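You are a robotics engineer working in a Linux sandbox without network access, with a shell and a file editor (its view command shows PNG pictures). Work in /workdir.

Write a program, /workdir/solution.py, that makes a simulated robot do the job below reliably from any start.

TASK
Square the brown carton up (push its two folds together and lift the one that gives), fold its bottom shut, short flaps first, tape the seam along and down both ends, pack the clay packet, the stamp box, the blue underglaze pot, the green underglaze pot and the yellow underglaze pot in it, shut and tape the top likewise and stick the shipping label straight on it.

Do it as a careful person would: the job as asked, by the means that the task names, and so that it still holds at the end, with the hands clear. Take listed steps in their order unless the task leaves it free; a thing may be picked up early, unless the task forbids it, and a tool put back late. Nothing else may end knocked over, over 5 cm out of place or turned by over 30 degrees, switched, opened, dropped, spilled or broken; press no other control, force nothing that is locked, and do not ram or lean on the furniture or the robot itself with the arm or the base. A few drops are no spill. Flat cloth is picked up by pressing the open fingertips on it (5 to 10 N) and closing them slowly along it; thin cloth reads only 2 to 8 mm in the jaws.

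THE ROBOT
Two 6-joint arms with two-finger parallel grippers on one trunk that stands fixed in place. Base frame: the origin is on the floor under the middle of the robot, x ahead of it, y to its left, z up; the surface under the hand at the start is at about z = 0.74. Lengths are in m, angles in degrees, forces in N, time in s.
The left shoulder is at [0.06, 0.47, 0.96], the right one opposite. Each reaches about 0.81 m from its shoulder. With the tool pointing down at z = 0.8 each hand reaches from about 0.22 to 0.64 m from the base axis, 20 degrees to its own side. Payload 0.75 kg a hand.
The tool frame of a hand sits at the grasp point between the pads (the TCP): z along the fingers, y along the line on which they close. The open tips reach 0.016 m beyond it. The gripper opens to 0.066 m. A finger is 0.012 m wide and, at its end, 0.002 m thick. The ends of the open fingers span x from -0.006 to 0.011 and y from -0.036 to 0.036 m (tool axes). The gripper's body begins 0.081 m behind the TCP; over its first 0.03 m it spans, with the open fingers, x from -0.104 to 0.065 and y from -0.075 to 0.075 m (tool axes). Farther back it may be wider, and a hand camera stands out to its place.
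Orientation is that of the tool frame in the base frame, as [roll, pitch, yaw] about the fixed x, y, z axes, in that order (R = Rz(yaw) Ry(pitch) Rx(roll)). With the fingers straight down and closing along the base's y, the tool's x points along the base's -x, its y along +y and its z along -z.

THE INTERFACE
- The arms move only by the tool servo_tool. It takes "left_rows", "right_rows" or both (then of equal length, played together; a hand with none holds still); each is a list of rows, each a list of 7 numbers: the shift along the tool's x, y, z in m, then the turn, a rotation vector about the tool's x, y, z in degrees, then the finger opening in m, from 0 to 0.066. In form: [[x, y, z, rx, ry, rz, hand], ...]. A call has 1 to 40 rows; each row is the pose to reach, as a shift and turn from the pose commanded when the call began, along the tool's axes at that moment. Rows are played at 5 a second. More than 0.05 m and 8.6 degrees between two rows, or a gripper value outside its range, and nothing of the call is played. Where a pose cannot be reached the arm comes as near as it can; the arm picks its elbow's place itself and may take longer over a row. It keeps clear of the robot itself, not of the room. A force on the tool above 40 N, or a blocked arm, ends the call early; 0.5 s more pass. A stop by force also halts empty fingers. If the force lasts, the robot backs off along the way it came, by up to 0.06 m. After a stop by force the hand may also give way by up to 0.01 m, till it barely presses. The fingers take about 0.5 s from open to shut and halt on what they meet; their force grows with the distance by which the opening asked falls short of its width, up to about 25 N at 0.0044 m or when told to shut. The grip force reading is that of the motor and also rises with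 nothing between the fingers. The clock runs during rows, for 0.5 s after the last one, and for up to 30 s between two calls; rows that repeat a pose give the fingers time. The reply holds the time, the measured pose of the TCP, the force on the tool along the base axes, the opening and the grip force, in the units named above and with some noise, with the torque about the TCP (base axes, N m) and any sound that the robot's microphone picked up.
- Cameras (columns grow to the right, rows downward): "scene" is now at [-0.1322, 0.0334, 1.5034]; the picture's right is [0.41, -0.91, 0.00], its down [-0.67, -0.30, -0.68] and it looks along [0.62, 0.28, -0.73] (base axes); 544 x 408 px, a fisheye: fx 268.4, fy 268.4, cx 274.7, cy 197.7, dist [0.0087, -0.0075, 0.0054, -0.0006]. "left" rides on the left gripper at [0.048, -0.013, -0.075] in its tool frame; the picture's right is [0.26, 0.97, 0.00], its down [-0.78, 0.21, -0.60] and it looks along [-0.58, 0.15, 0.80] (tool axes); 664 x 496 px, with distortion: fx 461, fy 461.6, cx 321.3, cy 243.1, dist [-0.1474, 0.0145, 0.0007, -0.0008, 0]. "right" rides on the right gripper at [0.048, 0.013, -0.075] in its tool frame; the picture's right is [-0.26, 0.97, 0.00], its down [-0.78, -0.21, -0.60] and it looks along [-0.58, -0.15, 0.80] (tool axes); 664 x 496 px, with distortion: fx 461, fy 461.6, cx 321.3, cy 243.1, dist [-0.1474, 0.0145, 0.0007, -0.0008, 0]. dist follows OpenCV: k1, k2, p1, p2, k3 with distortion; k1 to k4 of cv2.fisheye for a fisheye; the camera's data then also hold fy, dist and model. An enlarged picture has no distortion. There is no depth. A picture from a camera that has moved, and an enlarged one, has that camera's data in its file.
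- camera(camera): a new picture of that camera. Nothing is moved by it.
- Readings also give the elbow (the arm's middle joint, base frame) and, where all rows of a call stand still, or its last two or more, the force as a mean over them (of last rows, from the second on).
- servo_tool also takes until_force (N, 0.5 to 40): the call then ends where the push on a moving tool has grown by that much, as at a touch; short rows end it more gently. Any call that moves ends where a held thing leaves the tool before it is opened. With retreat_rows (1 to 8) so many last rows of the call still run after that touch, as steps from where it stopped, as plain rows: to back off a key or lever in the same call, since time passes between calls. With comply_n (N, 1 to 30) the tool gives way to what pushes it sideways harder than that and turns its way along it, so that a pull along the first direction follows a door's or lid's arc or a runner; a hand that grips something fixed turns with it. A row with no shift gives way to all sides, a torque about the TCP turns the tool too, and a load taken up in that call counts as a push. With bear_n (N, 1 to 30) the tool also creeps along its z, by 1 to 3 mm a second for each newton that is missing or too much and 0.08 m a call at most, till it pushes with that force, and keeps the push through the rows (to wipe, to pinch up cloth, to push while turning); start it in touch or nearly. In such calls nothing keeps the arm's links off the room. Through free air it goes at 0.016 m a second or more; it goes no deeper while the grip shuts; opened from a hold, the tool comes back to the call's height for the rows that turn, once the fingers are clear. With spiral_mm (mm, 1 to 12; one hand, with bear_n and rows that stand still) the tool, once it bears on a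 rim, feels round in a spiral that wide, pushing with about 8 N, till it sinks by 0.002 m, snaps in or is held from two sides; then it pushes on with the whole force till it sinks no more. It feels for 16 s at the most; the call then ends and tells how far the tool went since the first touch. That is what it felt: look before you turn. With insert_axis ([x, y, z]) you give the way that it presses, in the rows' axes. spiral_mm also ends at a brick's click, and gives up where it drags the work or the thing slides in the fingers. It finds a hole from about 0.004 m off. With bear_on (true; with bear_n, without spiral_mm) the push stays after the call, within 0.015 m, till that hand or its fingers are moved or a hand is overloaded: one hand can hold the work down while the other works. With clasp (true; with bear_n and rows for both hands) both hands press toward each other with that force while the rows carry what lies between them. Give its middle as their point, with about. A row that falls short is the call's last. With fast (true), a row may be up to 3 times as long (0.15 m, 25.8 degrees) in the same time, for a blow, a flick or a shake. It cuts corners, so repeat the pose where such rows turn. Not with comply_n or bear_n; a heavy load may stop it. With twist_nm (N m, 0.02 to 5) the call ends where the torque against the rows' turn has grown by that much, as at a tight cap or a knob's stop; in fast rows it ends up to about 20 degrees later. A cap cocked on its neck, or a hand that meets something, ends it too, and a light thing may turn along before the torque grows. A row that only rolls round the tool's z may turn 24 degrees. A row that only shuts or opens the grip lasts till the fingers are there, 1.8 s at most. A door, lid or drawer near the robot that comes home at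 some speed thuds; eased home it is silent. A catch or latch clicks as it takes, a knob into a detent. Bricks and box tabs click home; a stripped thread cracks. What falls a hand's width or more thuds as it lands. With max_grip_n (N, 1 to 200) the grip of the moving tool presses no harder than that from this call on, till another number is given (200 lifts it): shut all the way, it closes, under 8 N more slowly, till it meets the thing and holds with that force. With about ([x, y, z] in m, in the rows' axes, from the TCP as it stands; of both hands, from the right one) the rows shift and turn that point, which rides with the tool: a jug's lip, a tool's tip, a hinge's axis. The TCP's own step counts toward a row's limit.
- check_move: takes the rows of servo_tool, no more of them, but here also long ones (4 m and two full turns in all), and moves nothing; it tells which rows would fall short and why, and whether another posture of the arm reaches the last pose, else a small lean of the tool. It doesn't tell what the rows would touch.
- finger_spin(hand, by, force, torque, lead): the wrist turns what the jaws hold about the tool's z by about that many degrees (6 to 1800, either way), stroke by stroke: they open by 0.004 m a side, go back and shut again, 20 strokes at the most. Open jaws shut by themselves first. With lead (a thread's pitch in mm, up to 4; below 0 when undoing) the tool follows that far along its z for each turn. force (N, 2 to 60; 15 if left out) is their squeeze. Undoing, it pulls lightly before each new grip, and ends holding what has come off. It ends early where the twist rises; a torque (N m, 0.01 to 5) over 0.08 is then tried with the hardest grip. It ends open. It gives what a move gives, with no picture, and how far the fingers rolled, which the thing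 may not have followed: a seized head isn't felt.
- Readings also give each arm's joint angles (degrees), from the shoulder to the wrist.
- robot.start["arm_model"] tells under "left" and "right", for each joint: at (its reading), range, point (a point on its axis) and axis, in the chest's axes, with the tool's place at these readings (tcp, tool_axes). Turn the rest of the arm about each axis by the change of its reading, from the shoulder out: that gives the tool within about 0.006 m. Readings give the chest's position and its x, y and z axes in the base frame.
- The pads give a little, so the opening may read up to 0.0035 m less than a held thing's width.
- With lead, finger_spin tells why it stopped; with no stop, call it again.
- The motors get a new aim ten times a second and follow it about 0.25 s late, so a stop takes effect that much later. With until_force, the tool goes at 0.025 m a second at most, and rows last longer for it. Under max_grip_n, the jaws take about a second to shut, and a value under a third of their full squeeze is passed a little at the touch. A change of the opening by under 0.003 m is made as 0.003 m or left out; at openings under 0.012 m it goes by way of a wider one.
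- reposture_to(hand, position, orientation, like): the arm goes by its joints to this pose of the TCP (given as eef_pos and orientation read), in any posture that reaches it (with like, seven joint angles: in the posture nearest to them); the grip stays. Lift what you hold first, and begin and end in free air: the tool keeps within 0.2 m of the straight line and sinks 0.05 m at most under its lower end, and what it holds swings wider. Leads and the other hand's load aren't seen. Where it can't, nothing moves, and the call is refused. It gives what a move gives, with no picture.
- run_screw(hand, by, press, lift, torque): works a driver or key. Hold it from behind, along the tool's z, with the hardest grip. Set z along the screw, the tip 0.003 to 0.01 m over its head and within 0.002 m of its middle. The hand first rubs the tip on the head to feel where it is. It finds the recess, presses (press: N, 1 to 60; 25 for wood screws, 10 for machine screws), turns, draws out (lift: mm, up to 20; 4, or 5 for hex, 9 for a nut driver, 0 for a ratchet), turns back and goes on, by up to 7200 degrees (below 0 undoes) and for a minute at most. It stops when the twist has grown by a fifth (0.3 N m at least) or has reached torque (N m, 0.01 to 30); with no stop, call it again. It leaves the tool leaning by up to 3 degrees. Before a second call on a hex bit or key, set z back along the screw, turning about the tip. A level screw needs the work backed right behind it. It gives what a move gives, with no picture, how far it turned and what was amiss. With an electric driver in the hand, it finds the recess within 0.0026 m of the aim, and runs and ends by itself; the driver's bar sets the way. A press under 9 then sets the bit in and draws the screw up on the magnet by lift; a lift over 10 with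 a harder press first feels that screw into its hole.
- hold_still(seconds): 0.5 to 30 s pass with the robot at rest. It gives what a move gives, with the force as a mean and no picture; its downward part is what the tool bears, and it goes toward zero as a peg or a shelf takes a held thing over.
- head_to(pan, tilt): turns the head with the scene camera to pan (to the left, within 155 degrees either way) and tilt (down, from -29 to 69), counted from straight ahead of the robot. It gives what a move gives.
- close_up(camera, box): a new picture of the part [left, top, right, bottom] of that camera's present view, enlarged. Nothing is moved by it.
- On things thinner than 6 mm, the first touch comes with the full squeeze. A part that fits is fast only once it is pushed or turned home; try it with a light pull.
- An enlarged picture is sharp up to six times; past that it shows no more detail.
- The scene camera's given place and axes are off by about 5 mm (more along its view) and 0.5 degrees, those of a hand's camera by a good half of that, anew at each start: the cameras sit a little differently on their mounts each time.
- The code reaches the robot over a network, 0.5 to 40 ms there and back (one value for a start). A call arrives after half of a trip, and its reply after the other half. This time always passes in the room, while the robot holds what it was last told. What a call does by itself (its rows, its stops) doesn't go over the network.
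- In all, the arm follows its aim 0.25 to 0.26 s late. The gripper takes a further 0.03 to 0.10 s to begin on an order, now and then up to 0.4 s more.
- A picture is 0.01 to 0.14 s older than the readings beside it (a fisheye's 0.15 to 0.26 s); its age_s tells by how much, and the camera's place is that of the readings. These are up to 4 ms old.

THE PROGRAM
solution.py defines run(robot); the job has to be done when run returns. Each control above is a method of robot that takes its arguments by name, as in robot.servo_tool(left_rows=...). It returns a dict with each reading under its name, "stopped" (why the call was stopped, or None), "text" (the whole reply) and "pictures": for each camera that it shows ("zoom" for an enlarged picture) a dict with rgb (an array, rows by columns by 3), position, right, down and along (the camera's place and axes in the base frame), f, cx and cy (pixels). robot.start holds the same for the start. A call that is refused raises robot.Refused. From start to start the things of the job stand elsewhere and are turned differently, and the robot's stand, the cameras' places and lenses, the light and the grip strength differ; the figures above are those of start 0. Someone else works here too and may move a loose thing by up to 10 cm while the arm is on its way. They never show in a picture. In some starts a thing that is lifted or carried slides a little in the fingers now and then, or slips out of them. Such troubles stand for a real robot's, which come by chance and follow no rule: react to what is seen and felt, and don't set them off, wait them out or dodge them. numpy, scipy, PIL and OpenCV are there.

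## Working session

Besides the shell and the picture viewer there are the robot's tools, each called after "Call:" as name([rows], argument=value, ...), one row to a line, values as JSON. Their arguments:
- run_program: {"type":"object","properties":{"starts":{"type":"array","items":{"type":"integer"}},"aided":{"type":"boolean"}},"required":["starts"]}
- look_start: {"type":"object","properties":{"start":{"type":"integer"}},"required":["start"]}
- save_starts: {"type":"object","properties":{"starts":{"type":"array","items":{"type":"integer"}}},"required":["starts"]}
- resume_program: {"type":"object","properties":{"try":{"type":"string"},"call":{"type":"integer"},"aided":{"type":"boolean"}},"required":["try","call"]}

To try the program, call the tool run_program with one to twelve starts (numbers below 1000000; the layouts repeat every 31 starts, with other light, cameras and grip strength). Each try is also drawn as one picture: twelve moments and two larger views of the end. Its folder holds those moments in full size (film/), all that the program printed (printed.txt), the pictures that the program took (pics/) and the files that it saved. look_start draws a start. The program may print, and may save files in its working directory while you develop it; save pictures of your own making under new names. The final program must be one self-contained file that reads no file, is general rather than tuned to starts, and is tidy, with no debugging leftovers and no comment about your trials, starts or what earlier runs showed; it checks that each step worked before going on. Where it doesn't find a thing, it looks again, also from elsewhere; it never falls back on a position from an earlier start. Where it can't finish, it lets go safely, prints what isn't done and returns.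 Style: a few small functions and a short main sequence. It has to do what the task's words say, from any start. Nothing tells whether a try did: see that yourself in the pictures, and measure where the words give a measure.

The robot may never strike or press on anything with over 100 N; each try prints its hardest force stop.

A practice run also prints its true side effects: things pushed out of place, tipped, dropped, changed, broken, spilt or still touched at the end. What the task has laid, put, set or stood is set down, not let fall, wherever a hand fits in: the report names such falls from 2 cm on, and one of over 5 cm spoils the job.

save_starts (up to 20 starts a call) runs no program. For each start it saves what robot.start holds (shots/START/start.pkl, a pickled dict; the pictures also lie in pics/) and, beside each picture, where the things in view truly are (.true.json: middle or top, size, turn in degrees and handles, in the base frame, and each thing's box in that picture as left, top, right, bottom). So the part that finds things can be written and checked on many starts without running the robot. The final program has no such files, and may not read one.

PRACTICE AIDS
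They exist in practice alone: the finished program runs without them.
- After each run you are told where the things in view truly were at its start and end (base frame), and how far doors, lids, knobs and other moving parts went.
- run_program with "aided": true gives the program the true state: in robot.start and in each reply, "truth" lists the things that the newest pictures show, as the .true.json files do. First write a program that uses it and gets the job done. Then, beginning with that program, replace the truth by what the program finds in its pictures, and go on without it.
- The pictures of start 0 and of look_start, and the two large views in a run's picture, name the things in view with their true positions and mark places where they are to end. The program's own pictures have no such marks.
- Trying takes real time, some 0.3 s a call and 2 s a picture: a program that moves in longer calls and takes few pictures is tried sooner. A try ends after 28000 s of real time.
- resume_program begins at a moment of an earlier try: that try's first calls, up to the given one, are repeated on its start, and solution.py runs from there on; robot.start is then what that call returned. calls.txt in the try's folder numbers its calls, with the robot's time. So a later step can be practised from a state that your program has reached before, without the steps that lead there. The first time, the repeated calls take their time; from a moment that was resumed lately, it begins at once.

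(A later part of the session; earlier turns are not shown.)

```bash
cd /workdir && ls -la . dev tmp | head -120 && wc -l dev/*.py
```

```text
.:
total 108
drwxr-xr-x  9 agent agent  4096 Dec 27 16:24 .
drwxr-xr-x 22 root  root   4096 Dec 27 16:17 ..
drwxr-xr-x  2 agent agent  4096 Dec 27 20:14 __pycache__
drwxr-xr-x  3 agent agent  4096 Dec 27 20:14 dev
drwxr-xr-x  2 agent agent  4096 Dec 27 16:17 pics
drwxr-xr-x 75 agent agent  4096 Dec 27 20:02 runs
drwxr-xr-x 33 agent agent  4096 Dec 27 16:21 shots
-rw-r--r--  1 agent agent 59755 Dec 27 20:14 solution.py
drwxr-xr-x  3 agent agent  4096 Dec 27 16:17 start0
drwxr-xr-x  2 agent agent  4096 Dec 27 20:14 tmp

dev:
total 252
drwxr-xr-x 3 agent agent  4096 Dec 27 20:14 .
drwxr-xr-x 9 agent agent  4096 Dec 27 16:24 ..
-rw-r--r-- 1 agent agent 59014 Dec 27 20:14 all.py
-rwxr-xr-x 1 agent agent   576 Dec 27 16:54 b.sh
-rw-r--r-- 1 agent agent  7093 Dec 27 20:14 dbg.py
-rw-r--r-- 1 agent agent  2357 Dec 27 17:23 e1.py
-rw-r--r-- 1 agent agent  3806 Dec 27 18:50 e10.py
-rw-r--r-- 1 agent agent   660 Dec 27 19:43 e11.py
-rw-r--r-- 1 agent agent  1116 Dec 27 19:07 e12.py
-rw-r--r-- 1 agent agent  1215 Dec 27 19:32 e13.py
-rw-r--r-- 1 agent agent   743 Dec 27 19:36 e14.py
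-rw-r--r-- 1 agent agent   352 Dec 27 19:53 e15.py
-rw-r--r-- 1 agent agent   777 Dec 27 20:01 e16.py
-rw-r--r-- 1 agent agent   741 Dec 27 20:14 e17.py
-rw-r--r-- 1 agent agent  2263 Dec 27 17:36 e2.py
-rw-r--r-- 1 agent agent  1324 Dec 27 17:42 e3.py
-rw-r--r-- 1 agent agent  1067 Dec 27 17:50 e4.py
-rw-r--r-- 1 agent agent  1749 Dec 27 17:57 e5.py
-rw-r--r-- 1 agent agent  1735 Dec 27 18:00 e6.py
-rw-r--r-- 1 agent agent  1422 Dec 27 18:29 e7.py
-rw-r--r-- 1 agent agent   412 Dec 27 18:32 e8.py
-rw-r--r-- 1 agent agent  1561 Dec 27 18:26 e9.py
-rw-r--r-- 1 agent agent  2359 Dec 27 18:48 gunlib.py
-rwxr-xr-x 1 agent agent   203 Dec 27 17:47 k.sh
-rwxr-xr-x 1 agent agent   247 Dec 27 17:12 l.sh
-rw-r--r-- 1 agent agent  9941 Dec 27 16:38 lib.py
-rwxr-xr-x 1 agent agent  1418 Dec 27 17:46 m.py
-rw-r--r-- 1 agent agent  3668 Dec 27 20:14 mock.py
drwxr-xr-x 2 agent agent  4096 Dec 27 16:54 old
-rw-r--r-- 1 agent agent 13944 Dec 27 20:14 p0_base.py
-rw-r--r-- 1 agent agent 15003 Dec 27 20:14 p1_sight.py
-rw-r--r-- 1 agent agent  1066 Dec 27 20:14 p2_flat.py
-rw-r--r-- 1 agent agent  2607 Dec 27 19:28 p2_moves.py
-rw-r--r-- 1 agent agent  3974 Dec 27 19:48 p3_flaps.py
-rw-r--r-- 1 agent agent  7295 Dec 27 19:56 p4_tape.py
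-rw-r--r-- 1 agent agent  8032 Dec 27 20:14 p5_items.py
-rw-r--r-- 1 agent agent  1447 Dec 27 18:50 x10.py
-rw-r--r-- 1 agent agent  1447 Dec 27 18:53 x10_ok.py

tmp:
total 22772
drwxr-xr-x 2 agent agent    4096 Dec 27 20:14 .
drwxr-xr-x 9 agent agent    4096 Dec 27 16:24 ..
-rw-r--r-- 1 agent agent 1072668 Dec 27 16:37 a.png
-rw-r--r-- 1 agent agent    2449 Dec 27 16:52 cal.py
-rw-r--r-- 1 agent agent    1381 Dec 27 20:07 ds.py
-rw-r--r-- 1 agent agent    1050 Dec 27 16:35 fit.py
-rw-r--r-- 1 agent agent    1316 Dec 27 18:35 gs.py
-rw-r--r-- 1 agent agent    1536 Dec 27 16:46 lay.py
-rw-r--r-- 1 agent agent   18738 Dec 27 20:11 layouts.pkl
-rw-r--r-- 1 agent agent    1579 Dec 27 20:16 log.txt
-rw-r--r-- 1 agent agent      86 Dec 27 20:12 m.png
-rw-r--r-- 1 agent agent 2425289 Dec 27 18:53 m2.png
-rw-r--r-- 1 agent agent     954 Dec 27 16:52 ov.py
-rw-r--r-- 1 agent agent     852 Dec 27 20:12 r1.py
-rw-r--r-- 1 agent agent 2422790 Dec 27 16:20 sc0.png
-rw-r--r-- 1 agent agent 2447858 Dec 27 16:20 sc1.png
-rw-r--r-- 1 agent agent 2408776 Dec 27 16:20 sc2.png
-rw-r--r-- 1 agent agent 2467703 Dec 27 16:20 sc3.png
-rw-r--r-- 1 agent agent 3736653 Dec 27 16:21 sd0.png
-rw-r--r-- 1 agent agent 3593729 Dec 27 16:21 sd1.png
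-rw-r--r-- 1 agent agent  186493 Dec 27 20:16 state.pkl
-rw-r--r-- 1 agent agent     494 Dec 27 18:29 t.py
-rw-r--r-- 1 agent agent     782 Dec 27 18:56 t1.py
-rw-r--r-- 1 agent agent     237 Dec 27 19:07 t2.py
-rw-r--r-- 1 agent agent 2425289 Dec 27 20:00 top.png
-rw-r--r-- 1 agent agent     764 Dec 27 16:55 top.py
-rw-r--r-- 1 agent agent       0 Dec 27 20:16 truth.pkl
-rw-r--r-- 1 agent agent    1470 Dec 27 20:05 v1.py
-rw-r--r-- 1 agent agent    1407 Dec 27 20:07 v2.py
-rw-r--r-- 1 agent agent    1601 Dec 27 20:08 v3.py
-rw-r--r-- 1 agent agent    1308 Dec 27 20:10 v4.py
-rw-r--r-- 1 agent agent     750 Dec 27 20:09 v5.py
-rw-r--r-- 1 agent agent     817 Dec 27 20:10 v6.py
  1223 dev/all.py
   100 dev/dbg.py
    37 dev/e1.py
    41 dev/e10.py
    10 dev/e11.py
    14 dev/e12.py
    16 dev/e13.py
    10 dev/e14.py
     5 dev/e15.py
    13 dev/e16.py
     8 dev/e17.py
    33 dev/e2.py
    22 dev/e3.py
    15 dev/e4.py
    26 dev/e5.py
    22 dev/e6.py
    19 dev/e7.py
     6 dev/e8.py
    22 dev/e9.py
    28 dev/gunlib.py
   174 dev/lib.py
    26 dev/m.py
    51 dev/mock.py
   330 dev/p0_base.py
   292 dev/p1_sight.py
    28 dev/p2_flat.py
    64 dev/p2_moves.py
    68 dev/p3_flaps.py
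   167 dev/p4_tape.py
   174 dev/p5_items.py
    13 dev/x10.py
    13 dev/x10_ok.py
  3070 total
```

```bash
cd /workdir && cat dev/p0_base.py
```

```text
from collections import namedtuple
from itertools import product

import cv2
import numpy as np
from scipy.optimize import least_squares
from scipy.spatial.transform import Rotation

TABLE = 0.74
X, Y, Z = np.eye(3)
ZERO = np.zeros(3)


class Failure(Exception):
    """A step did not work."""


# ---------------------------------------------------------------- geometry

def vec(*values):
    return np.array(values, float)


def norm(v):
    return float(np.linalg.norm(v))


def unit(v):
    return np.asarray(v, float) / norm(v)


def cos(degrees):
    return np.cos(np.radians(degrees))


def sin(degrees):
    return np.sin(np.radians(degrees))


def wrap(degrees, period=360):
    return (degrees + period / 2) % period - period / 2


def heading(degrees):
    return vec(cos(degrees), sin(degrees), 0)


def azimuth(v):
    return float(np.degrees(np.arctan2(v[1], v[0])))


def level(p, z=0.0):
    return vec(p[0], p[1], z)


def turned(rotvec):
    return Rotation.from_rotvec(rotvec, degrees=True).as_matrix()


def rot(axis, degrees):
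    return turned(unit(axis) * degrees)


def rotvec(R):
    return Rotation.from_matrix(R).as_rotvec(degrees=True)


def frame(z, y=None, x=None):
    """Tool axes with the fingers along z, and y or x as near as can be to the one given."""
    z = unit(z)
    y = unit(np.cross(z, x) if y is None else y - np.dot(y, z) * z)
    return np.column_stack([np.cross(y, z), y, z])


def sloped(direction, degrees):
    """A level direction, tipped down."""
    return direction * cos(degrees) - Z * sin(degrees)


DOWN = frame(-Z, Y)


# ---------------------------------------------------------------- arms

UPPER_ARM, FOREARM, HAND, BEND = 0.3058, 0.3, 0.1997, 11.27
TIP, OPEN, REACH = 0.016, 0.066, 0.58
JOINT_RANGE = np.array([[-172, 172], [-100, 68], [5, 175], [-172, 172], [-102, 124], [-172, 172]])
STIFFNESS = vec(75, 230, 160, 100, 170, 12)
FRICTION = vec(0.25, 0.5, 0.38, 0.14, 0.12, 0.38)
SAG = vec(0, 0.4, 0.1, 0, 0, 0)

# A waypoint: place, axes, opening, and the force that the hand is to exert. None keeps what was.
Way = namedtuple('Way', 'p R grip push', defaults=(None,) * 4)


class Arm:
    """The readings, the aim and the kinematics of one arm."""

    def __init__(self, side, reply):
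        self.side, self.sign = side, 1 if side == 'left' else -1
        self.shoulder = vec(0.06, 0.47 * self.sign, 0.96)
        self.hold(0, ZERO, ZERO)
        self.read(reply)
        self.aim_here(min(self.width, OPEN))

    def read(self, reply):
        key = self.side + '_'
        if key + 'eef_pos' in reply:
            self.p = np.array(reply[key + 'eef_pos'])
            self.R = Rotation.from_euler('xyz', reply[key + 'orientation'], degrees=True).as_matrix()
            self.force = np.array(reply[key + 'contact_force'])
            self.width = reply[key + 'width']
            self.q = np.array(reply[key + 'joint angles'])[[0, 1, 3, 4, 5, 6]]

    def hold(self, weight, middle, lever):
        """The weight in the hand, its middle and the point that pushes (tool axes)."""
        self.weight, self.middle, self.lever = weight, middle, lever

    def aim_here(self, grip):
        self.goal = Way(self.p, self.R, grip, ZERO)
        self.command = (self.p, self.R)
        self.goal_q, self.slack = self.q, np.zeros(6)

    def chain(self, q):
        """The tool's place and axes, the joints' axes and a point on each."""
        base = rot(Z, -self.sign * q[0])
        elbow = self.shoulder + base @ rot(Y, q[1] + BEND) @ Z * UPPER_ARM
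        fore = base @ rot(Y, q[1] + q[2])
        wrist = elbow + fore @ Z * FOREARM
        roll = fore @ rot(Z, -self.sign * q[3])
        R = roll @ rot(Y, q[4]) @ rot(Z, -self.sign * q[5])
        axes = [-self.sign * Z, base @ Y, base @ Y, -self.sign * fore @ Z, roll @ Y, -self.sign * R @ Z]
        return wrist + R @ Z * HAND, R, np.array(axes), np.array([self.shoulder] * 2 + [elbow] + [wrist] * 3)

    def solve(self, p, R, near=None):
        """Joint angles for a pose (those nearest to near, else with the wrist bent down), or None."""
        w = p - R @ Z * HAND - self.shoulder
        d = norm(w)
        if not 0.1 < d < UPPER_ARM + FOREARM - 0.003:
            return None
        lean = np.degrees(np.arctan2(norm(w[:2]), w[2]))
        upper = lean - np.degrees(np.arccos((UPPER_ARM ** 2 + d * d - FOREARM ** 2) / (2 * UPPER_ARM * d))) - BEND
        fore = lean + np.degrees(np.arccos((FOREARM ** 2 + d * d - UPPER_ARM ** 2) / (2 * FOREARM * d)))
        M = (rot(Z, azimuth(w)) @ rot(Y, fore)).T @ R
        found = []
        for s in (1, -1):
            q = vec(-self.sign * azimuth(w), upper, fore - upper, -self.sign * azimuth(s * M[:, 2]),
                    s * np.degrees(np.arccos(np.clip(M[2, 2], -1, 1))), -self.sign * azimuth(s * M[2] * (-1, 1, 1)))
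            if np.all((q > JOINT_RANGE[:, 0]) & (q < JOINT_RANGE[:, 1])):
                found.append(q)
        if near is not None:
            found.sort(key=lambda q: norm(q - near))
        return found[0] if found else None

    def compensate(self, way):
        """The pose to command so that the soft joints come to rest at way and exert its push."""
        q = self.solve(way.p, way.R, self.goal_q)
        if q is None:
            return way.p, way.R
        self.slack = np.clip(self.slack + (q - self.goal_q) * 4, -FRICTION, FRICTION)
        self.goal_q = q
        _, _, axes, points = self.chain(q)
        torque = sum(np.sum(axes * np.cross(way.p + way.R @ at - points, force), axis=1)
                     for at, force in ((self.lever, way.push), (self.middle, Z * self.weight)))
        return self.chain(q + self.slack - SAG + np.degrees(torque / STIFFNESS))[:2]

    def trim(self, gain=0.8):
        """Take what the free arm misses its goal by as an offset of the command."""
        p, R = self.command
        self.command = (p + gain * (self.p - self.goal.p), turned(gain * rotvec(self.R @ self.goal.R.T)) @ R)

    def tip(self):
        return self.p + self.R @ Z * TIP

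    def reaches(self, way, least=0.2, most=0.594):
        return least < norm(way.p - way.R @ Z * HAND - self.shoulder) < most

    def touch(self, point, R, grip=None, push=None):
        """The waypoint with the fingertips at point; the hand leans from R as far as its reach needs."""
        axis = np.cross(R @ Z, point - self.shoulder)
        for lean in range(45):
            leant = rot(axis, lean) @ R
            if norm(point - leant @ Z * (HAND + TIP) - self.shoulder) < REACH:
                break
        return Way(point - leant @ Z * TIP, leant, grip, push)


def between(a, b, t):
    return Way(a.p + (b.p - a.p) * t, turned(rotvec(b.R @ a.R.T) * t) @ a.R, b.grip, a.push + (b.push - a.push) * t)


def at_tip(point, R, grip=None, push=None, across=0.0):
    """The waypoint that puts the fingertips (or the point across from their middle) at point."""
    return Way(point - R @ vec(0, across, TIP), R, grip, push)


class Robot:
    """Both arms and the cameras."""

    def __init__(self, api):
        self.api = api
        self.left, self.right = Arm('left', api.start), Arm('right', api.start)
        self.arms = (self.left, self.right)
        self.scene, self.correction, self.heard = None, None, []

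    def call(self, name, **arguments):
        reply = getattr(self.api, name)(**arguments)
        for arm in self.arms:
            arm.read(reply)
        self.heard += [sound for line in reply['text'].splitlines() if line.startswith('heard:') for sound in line[6:].replace(',', ' ').split()]
        return reply

    def move(self, paths, speed=0.08, turn=30, **options):
        """Play {arm: waypoints} together, waypoint by waypoint. False if the arms were stopped."""
        paths = {arm: [path] if isinstance(path, Way) else list(path) for arm, path in paths.items()}
        steps, last = [], {arm: arm.goal for arm in paths}
        for i in range(max(map(len, paths.values()))):
            ends = {arm: Way(*(old if new is None else new for new, old in zip(path[min(i, len(path) - 1)], last[arm])))
                    for arm, path in paths.items()}
            seconds = max(max(norm(ends[a].p - last[a].p) / speed, norm(rotvec(ends[a].R @ last[a].R.T)) / turn,
                              norm(ends[a].push - last[a].push) / 15) for a in paths)
            count = max(1, int(np.ceil(seconds * 5 - 1e-6)))
            steps += [{a: between(last[a], ends[a], (k + 1) / count) for a in paths} for k in range(count)]
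            last = ends
        return all(self.play(steps[i:i + 38], options) for i in range(0, len(steps), 38))

    def play(self, steps, options):
        tracks = {arm: [(*arm.compensate(step[arm]), step[arm].grip) for step in steps] for arm in steps[0]}
        gap = max(max(norm(t[0][0] - a.command[0]) / 0.045, norm(rotvec(t[0][1] @ a.command[1].T)) / 8)
                  for a, t in tracks.items())
        rows = {}
        for arm, track in tracks.items():
            p0, R0 = arm.command
            first = [(*between(Way(p0, R0, 0, ZERO), Way(*track[0][:2], 0, ZERO), k / np.ceil(gap))[:2], track[0][2])
                     for k in range(1, int(np.ceil(gap)))]
            rows[arm.side + '_rows'] = [[*map(float, R0.T @ (p - p0)), *map(float, rotvec(R0.T @ R)), float(grip)]
                                        for p, R, grip in first + track]
        reply = self.call('servo_tool', **rows, **options)
        for arm, track in tracks.items():
            arm.goal, arm.command = steps[-1][arm], track[-1][:2]
            if reply['stopped']:
                arm.aim_here(arm.goal.grip)
        return not reply['stopped']

    def fly(self, paths, speed=0.17, turn=36):
        """A move through free air."""
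        if not self.move(paths, speed, turn):
            raise Failure('an arm met something on its way')
        for arm in paths:
            arm.trim()

    def swing(self, goals, speed=0.17):
        """Go to {arm: waypoint} by the joints."""
        ends = {arm: arm.solve(way.p, way.R) for arm, way in goals.items()}
        if any(q is None for q in ends.values()):
            raise Failure('a pose is out of reach')
        poses = {arm: [arm.chain(arm.goal_q + (q - arm.goal_q) * t)[:2] for t in np.linspace(0, 1, 201)]
                 for arm, q in ends.items()}
        pace = np.max([[max(norm(b[0] - a[0]) / speed, norm(rotvec(b[1] @ a[1].T)) / 36) for a, b in zip(ps, ps[1:])]
                       for ps in poses.values()], axis=0).cumsum()
        marks = np.searchsorted(pace, np.linspace(0, pace[-1], int(pace[-1] * 5.5) + 2)[1:] - 1e-9) + 1
        self.fly({arm: [Way(*ps[k], goals[arm].grip, goals[arm].push) for k in marks] for arm, ps in poses.items()},
                 speed * 1.1, 39)

    def look(self, pan=-8, tilt=52):
        """Turn the head, and check its camera on the base plate."""
        self.call('head_to', pan=pan, tilt=tilt)
        picture = self.call('camera', camera='scene')['pictures']['scene']
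        self.correction = calibration(picture)
        self.scene = corrected(picture, *self.correction)

    def picture(self, arm):
        return corrected(self.call('camera', camera=arm.side)['pictures'][arm.side], gains=self.correction[2])

    def zoom(self, point, radius):
        """An enlarged picture from the head's camera of what lies within radius of point."""
        u, v = project(self.scene, point)[0]
        half = radius / norm(point - self.scene['position']) * self.scene['f']
        height, width = self.scene['rgb'].shape[:2]
        box = [max(0, u - half), max(0, v - half), min(width - 1, u + half), min(height - 1, v + half)]
        return corrected(self.call('close_up', camera='scene', box=[int(b) for b in box])['pictures']['zoom'], *self.correction)

    def rest(self, *arms):
        """Take these arms up and out of the way."""
        low = [arm for arm in arms if arm.goal.p[2] < 1.0]
        if low:
            self.fly({arm: arm.touch(level(arm.tip(), min(1.02, arm.p[2] + 0.12)), arm.goal.R, None, ZERO) for arm in low})
        self.swing({arm: Way(vec(0.3, 0.47 * arm.sign, 1.08), DOWN, OPEN, ZERO) for arm in arms})

    def find(self, name, finder, point, radius, free=()):
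        """What finder makes of a picture round point; failing that, with the free arms away and the head turned."""
        for attempt in range(3):
            if attempt:
                if free:
                    self.rest(*free)
                self.look(-8 + 12 * (-1) ** attempt, 52 + 2 * attempt)
            found = finder(self.zoom(point, radius + 0.05 * attempt))
            if found:
                return found
        raise Failure(f'the {name} is not to be seen')


# ---------------------------------------------------------------- cameras

def lens(picture):
    matrix = np.array([[picture['f'], 0, picture['cx']], [0, picture.get('fy', picture['f']), picture['cy']], [0, 0, 1]])
    axes = np.array([picture['right'], picture['down'], picture['along']], float)
    return matrix, np.array(picture.get('dist', np.zeros(5)), float), axes


def project(picture, points):
    matrix, dist, axes = lens(picture)
    q = (np.reshape(points, (-1, 3)) - picture['position']) @ axes.T
    flat = q[:, :2] / np.maximum(q[:, 2:], 1e-3)
    if picture.get('model') == 'fisheye':
        return cv2.fisheye.distortPoints(flat[:, None], matrix, dist)[:, 0]
    r2 = np.minimum(np.sum(flat ** 2, axis=1, keepdims=True), 2)
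    return flat * (1 + dist[0] * r2 + dist[1] * r2 ** 2) * matrix.diagonal()[:2] + matrix[:2, 2]


def rays(picture, pixels):
    matrix, dist, axes = lens(picture)
    undistort = cv2.fisheye.undistortPoints if picture.get('model') == 'fisheye' else cv2.undistortPoints
    flat = undistort(np.array(pixels, float).reshape(-1, 1, 2), matrix, dist)[:, 0]
    return flat @ axes[:2] + axes[2]


def on_level(picture, pixels, z):
    d = rays(picture, pixels)
    return picture['position'] + d * ((z - picture['position'][2]) / d[:, 2:])
```

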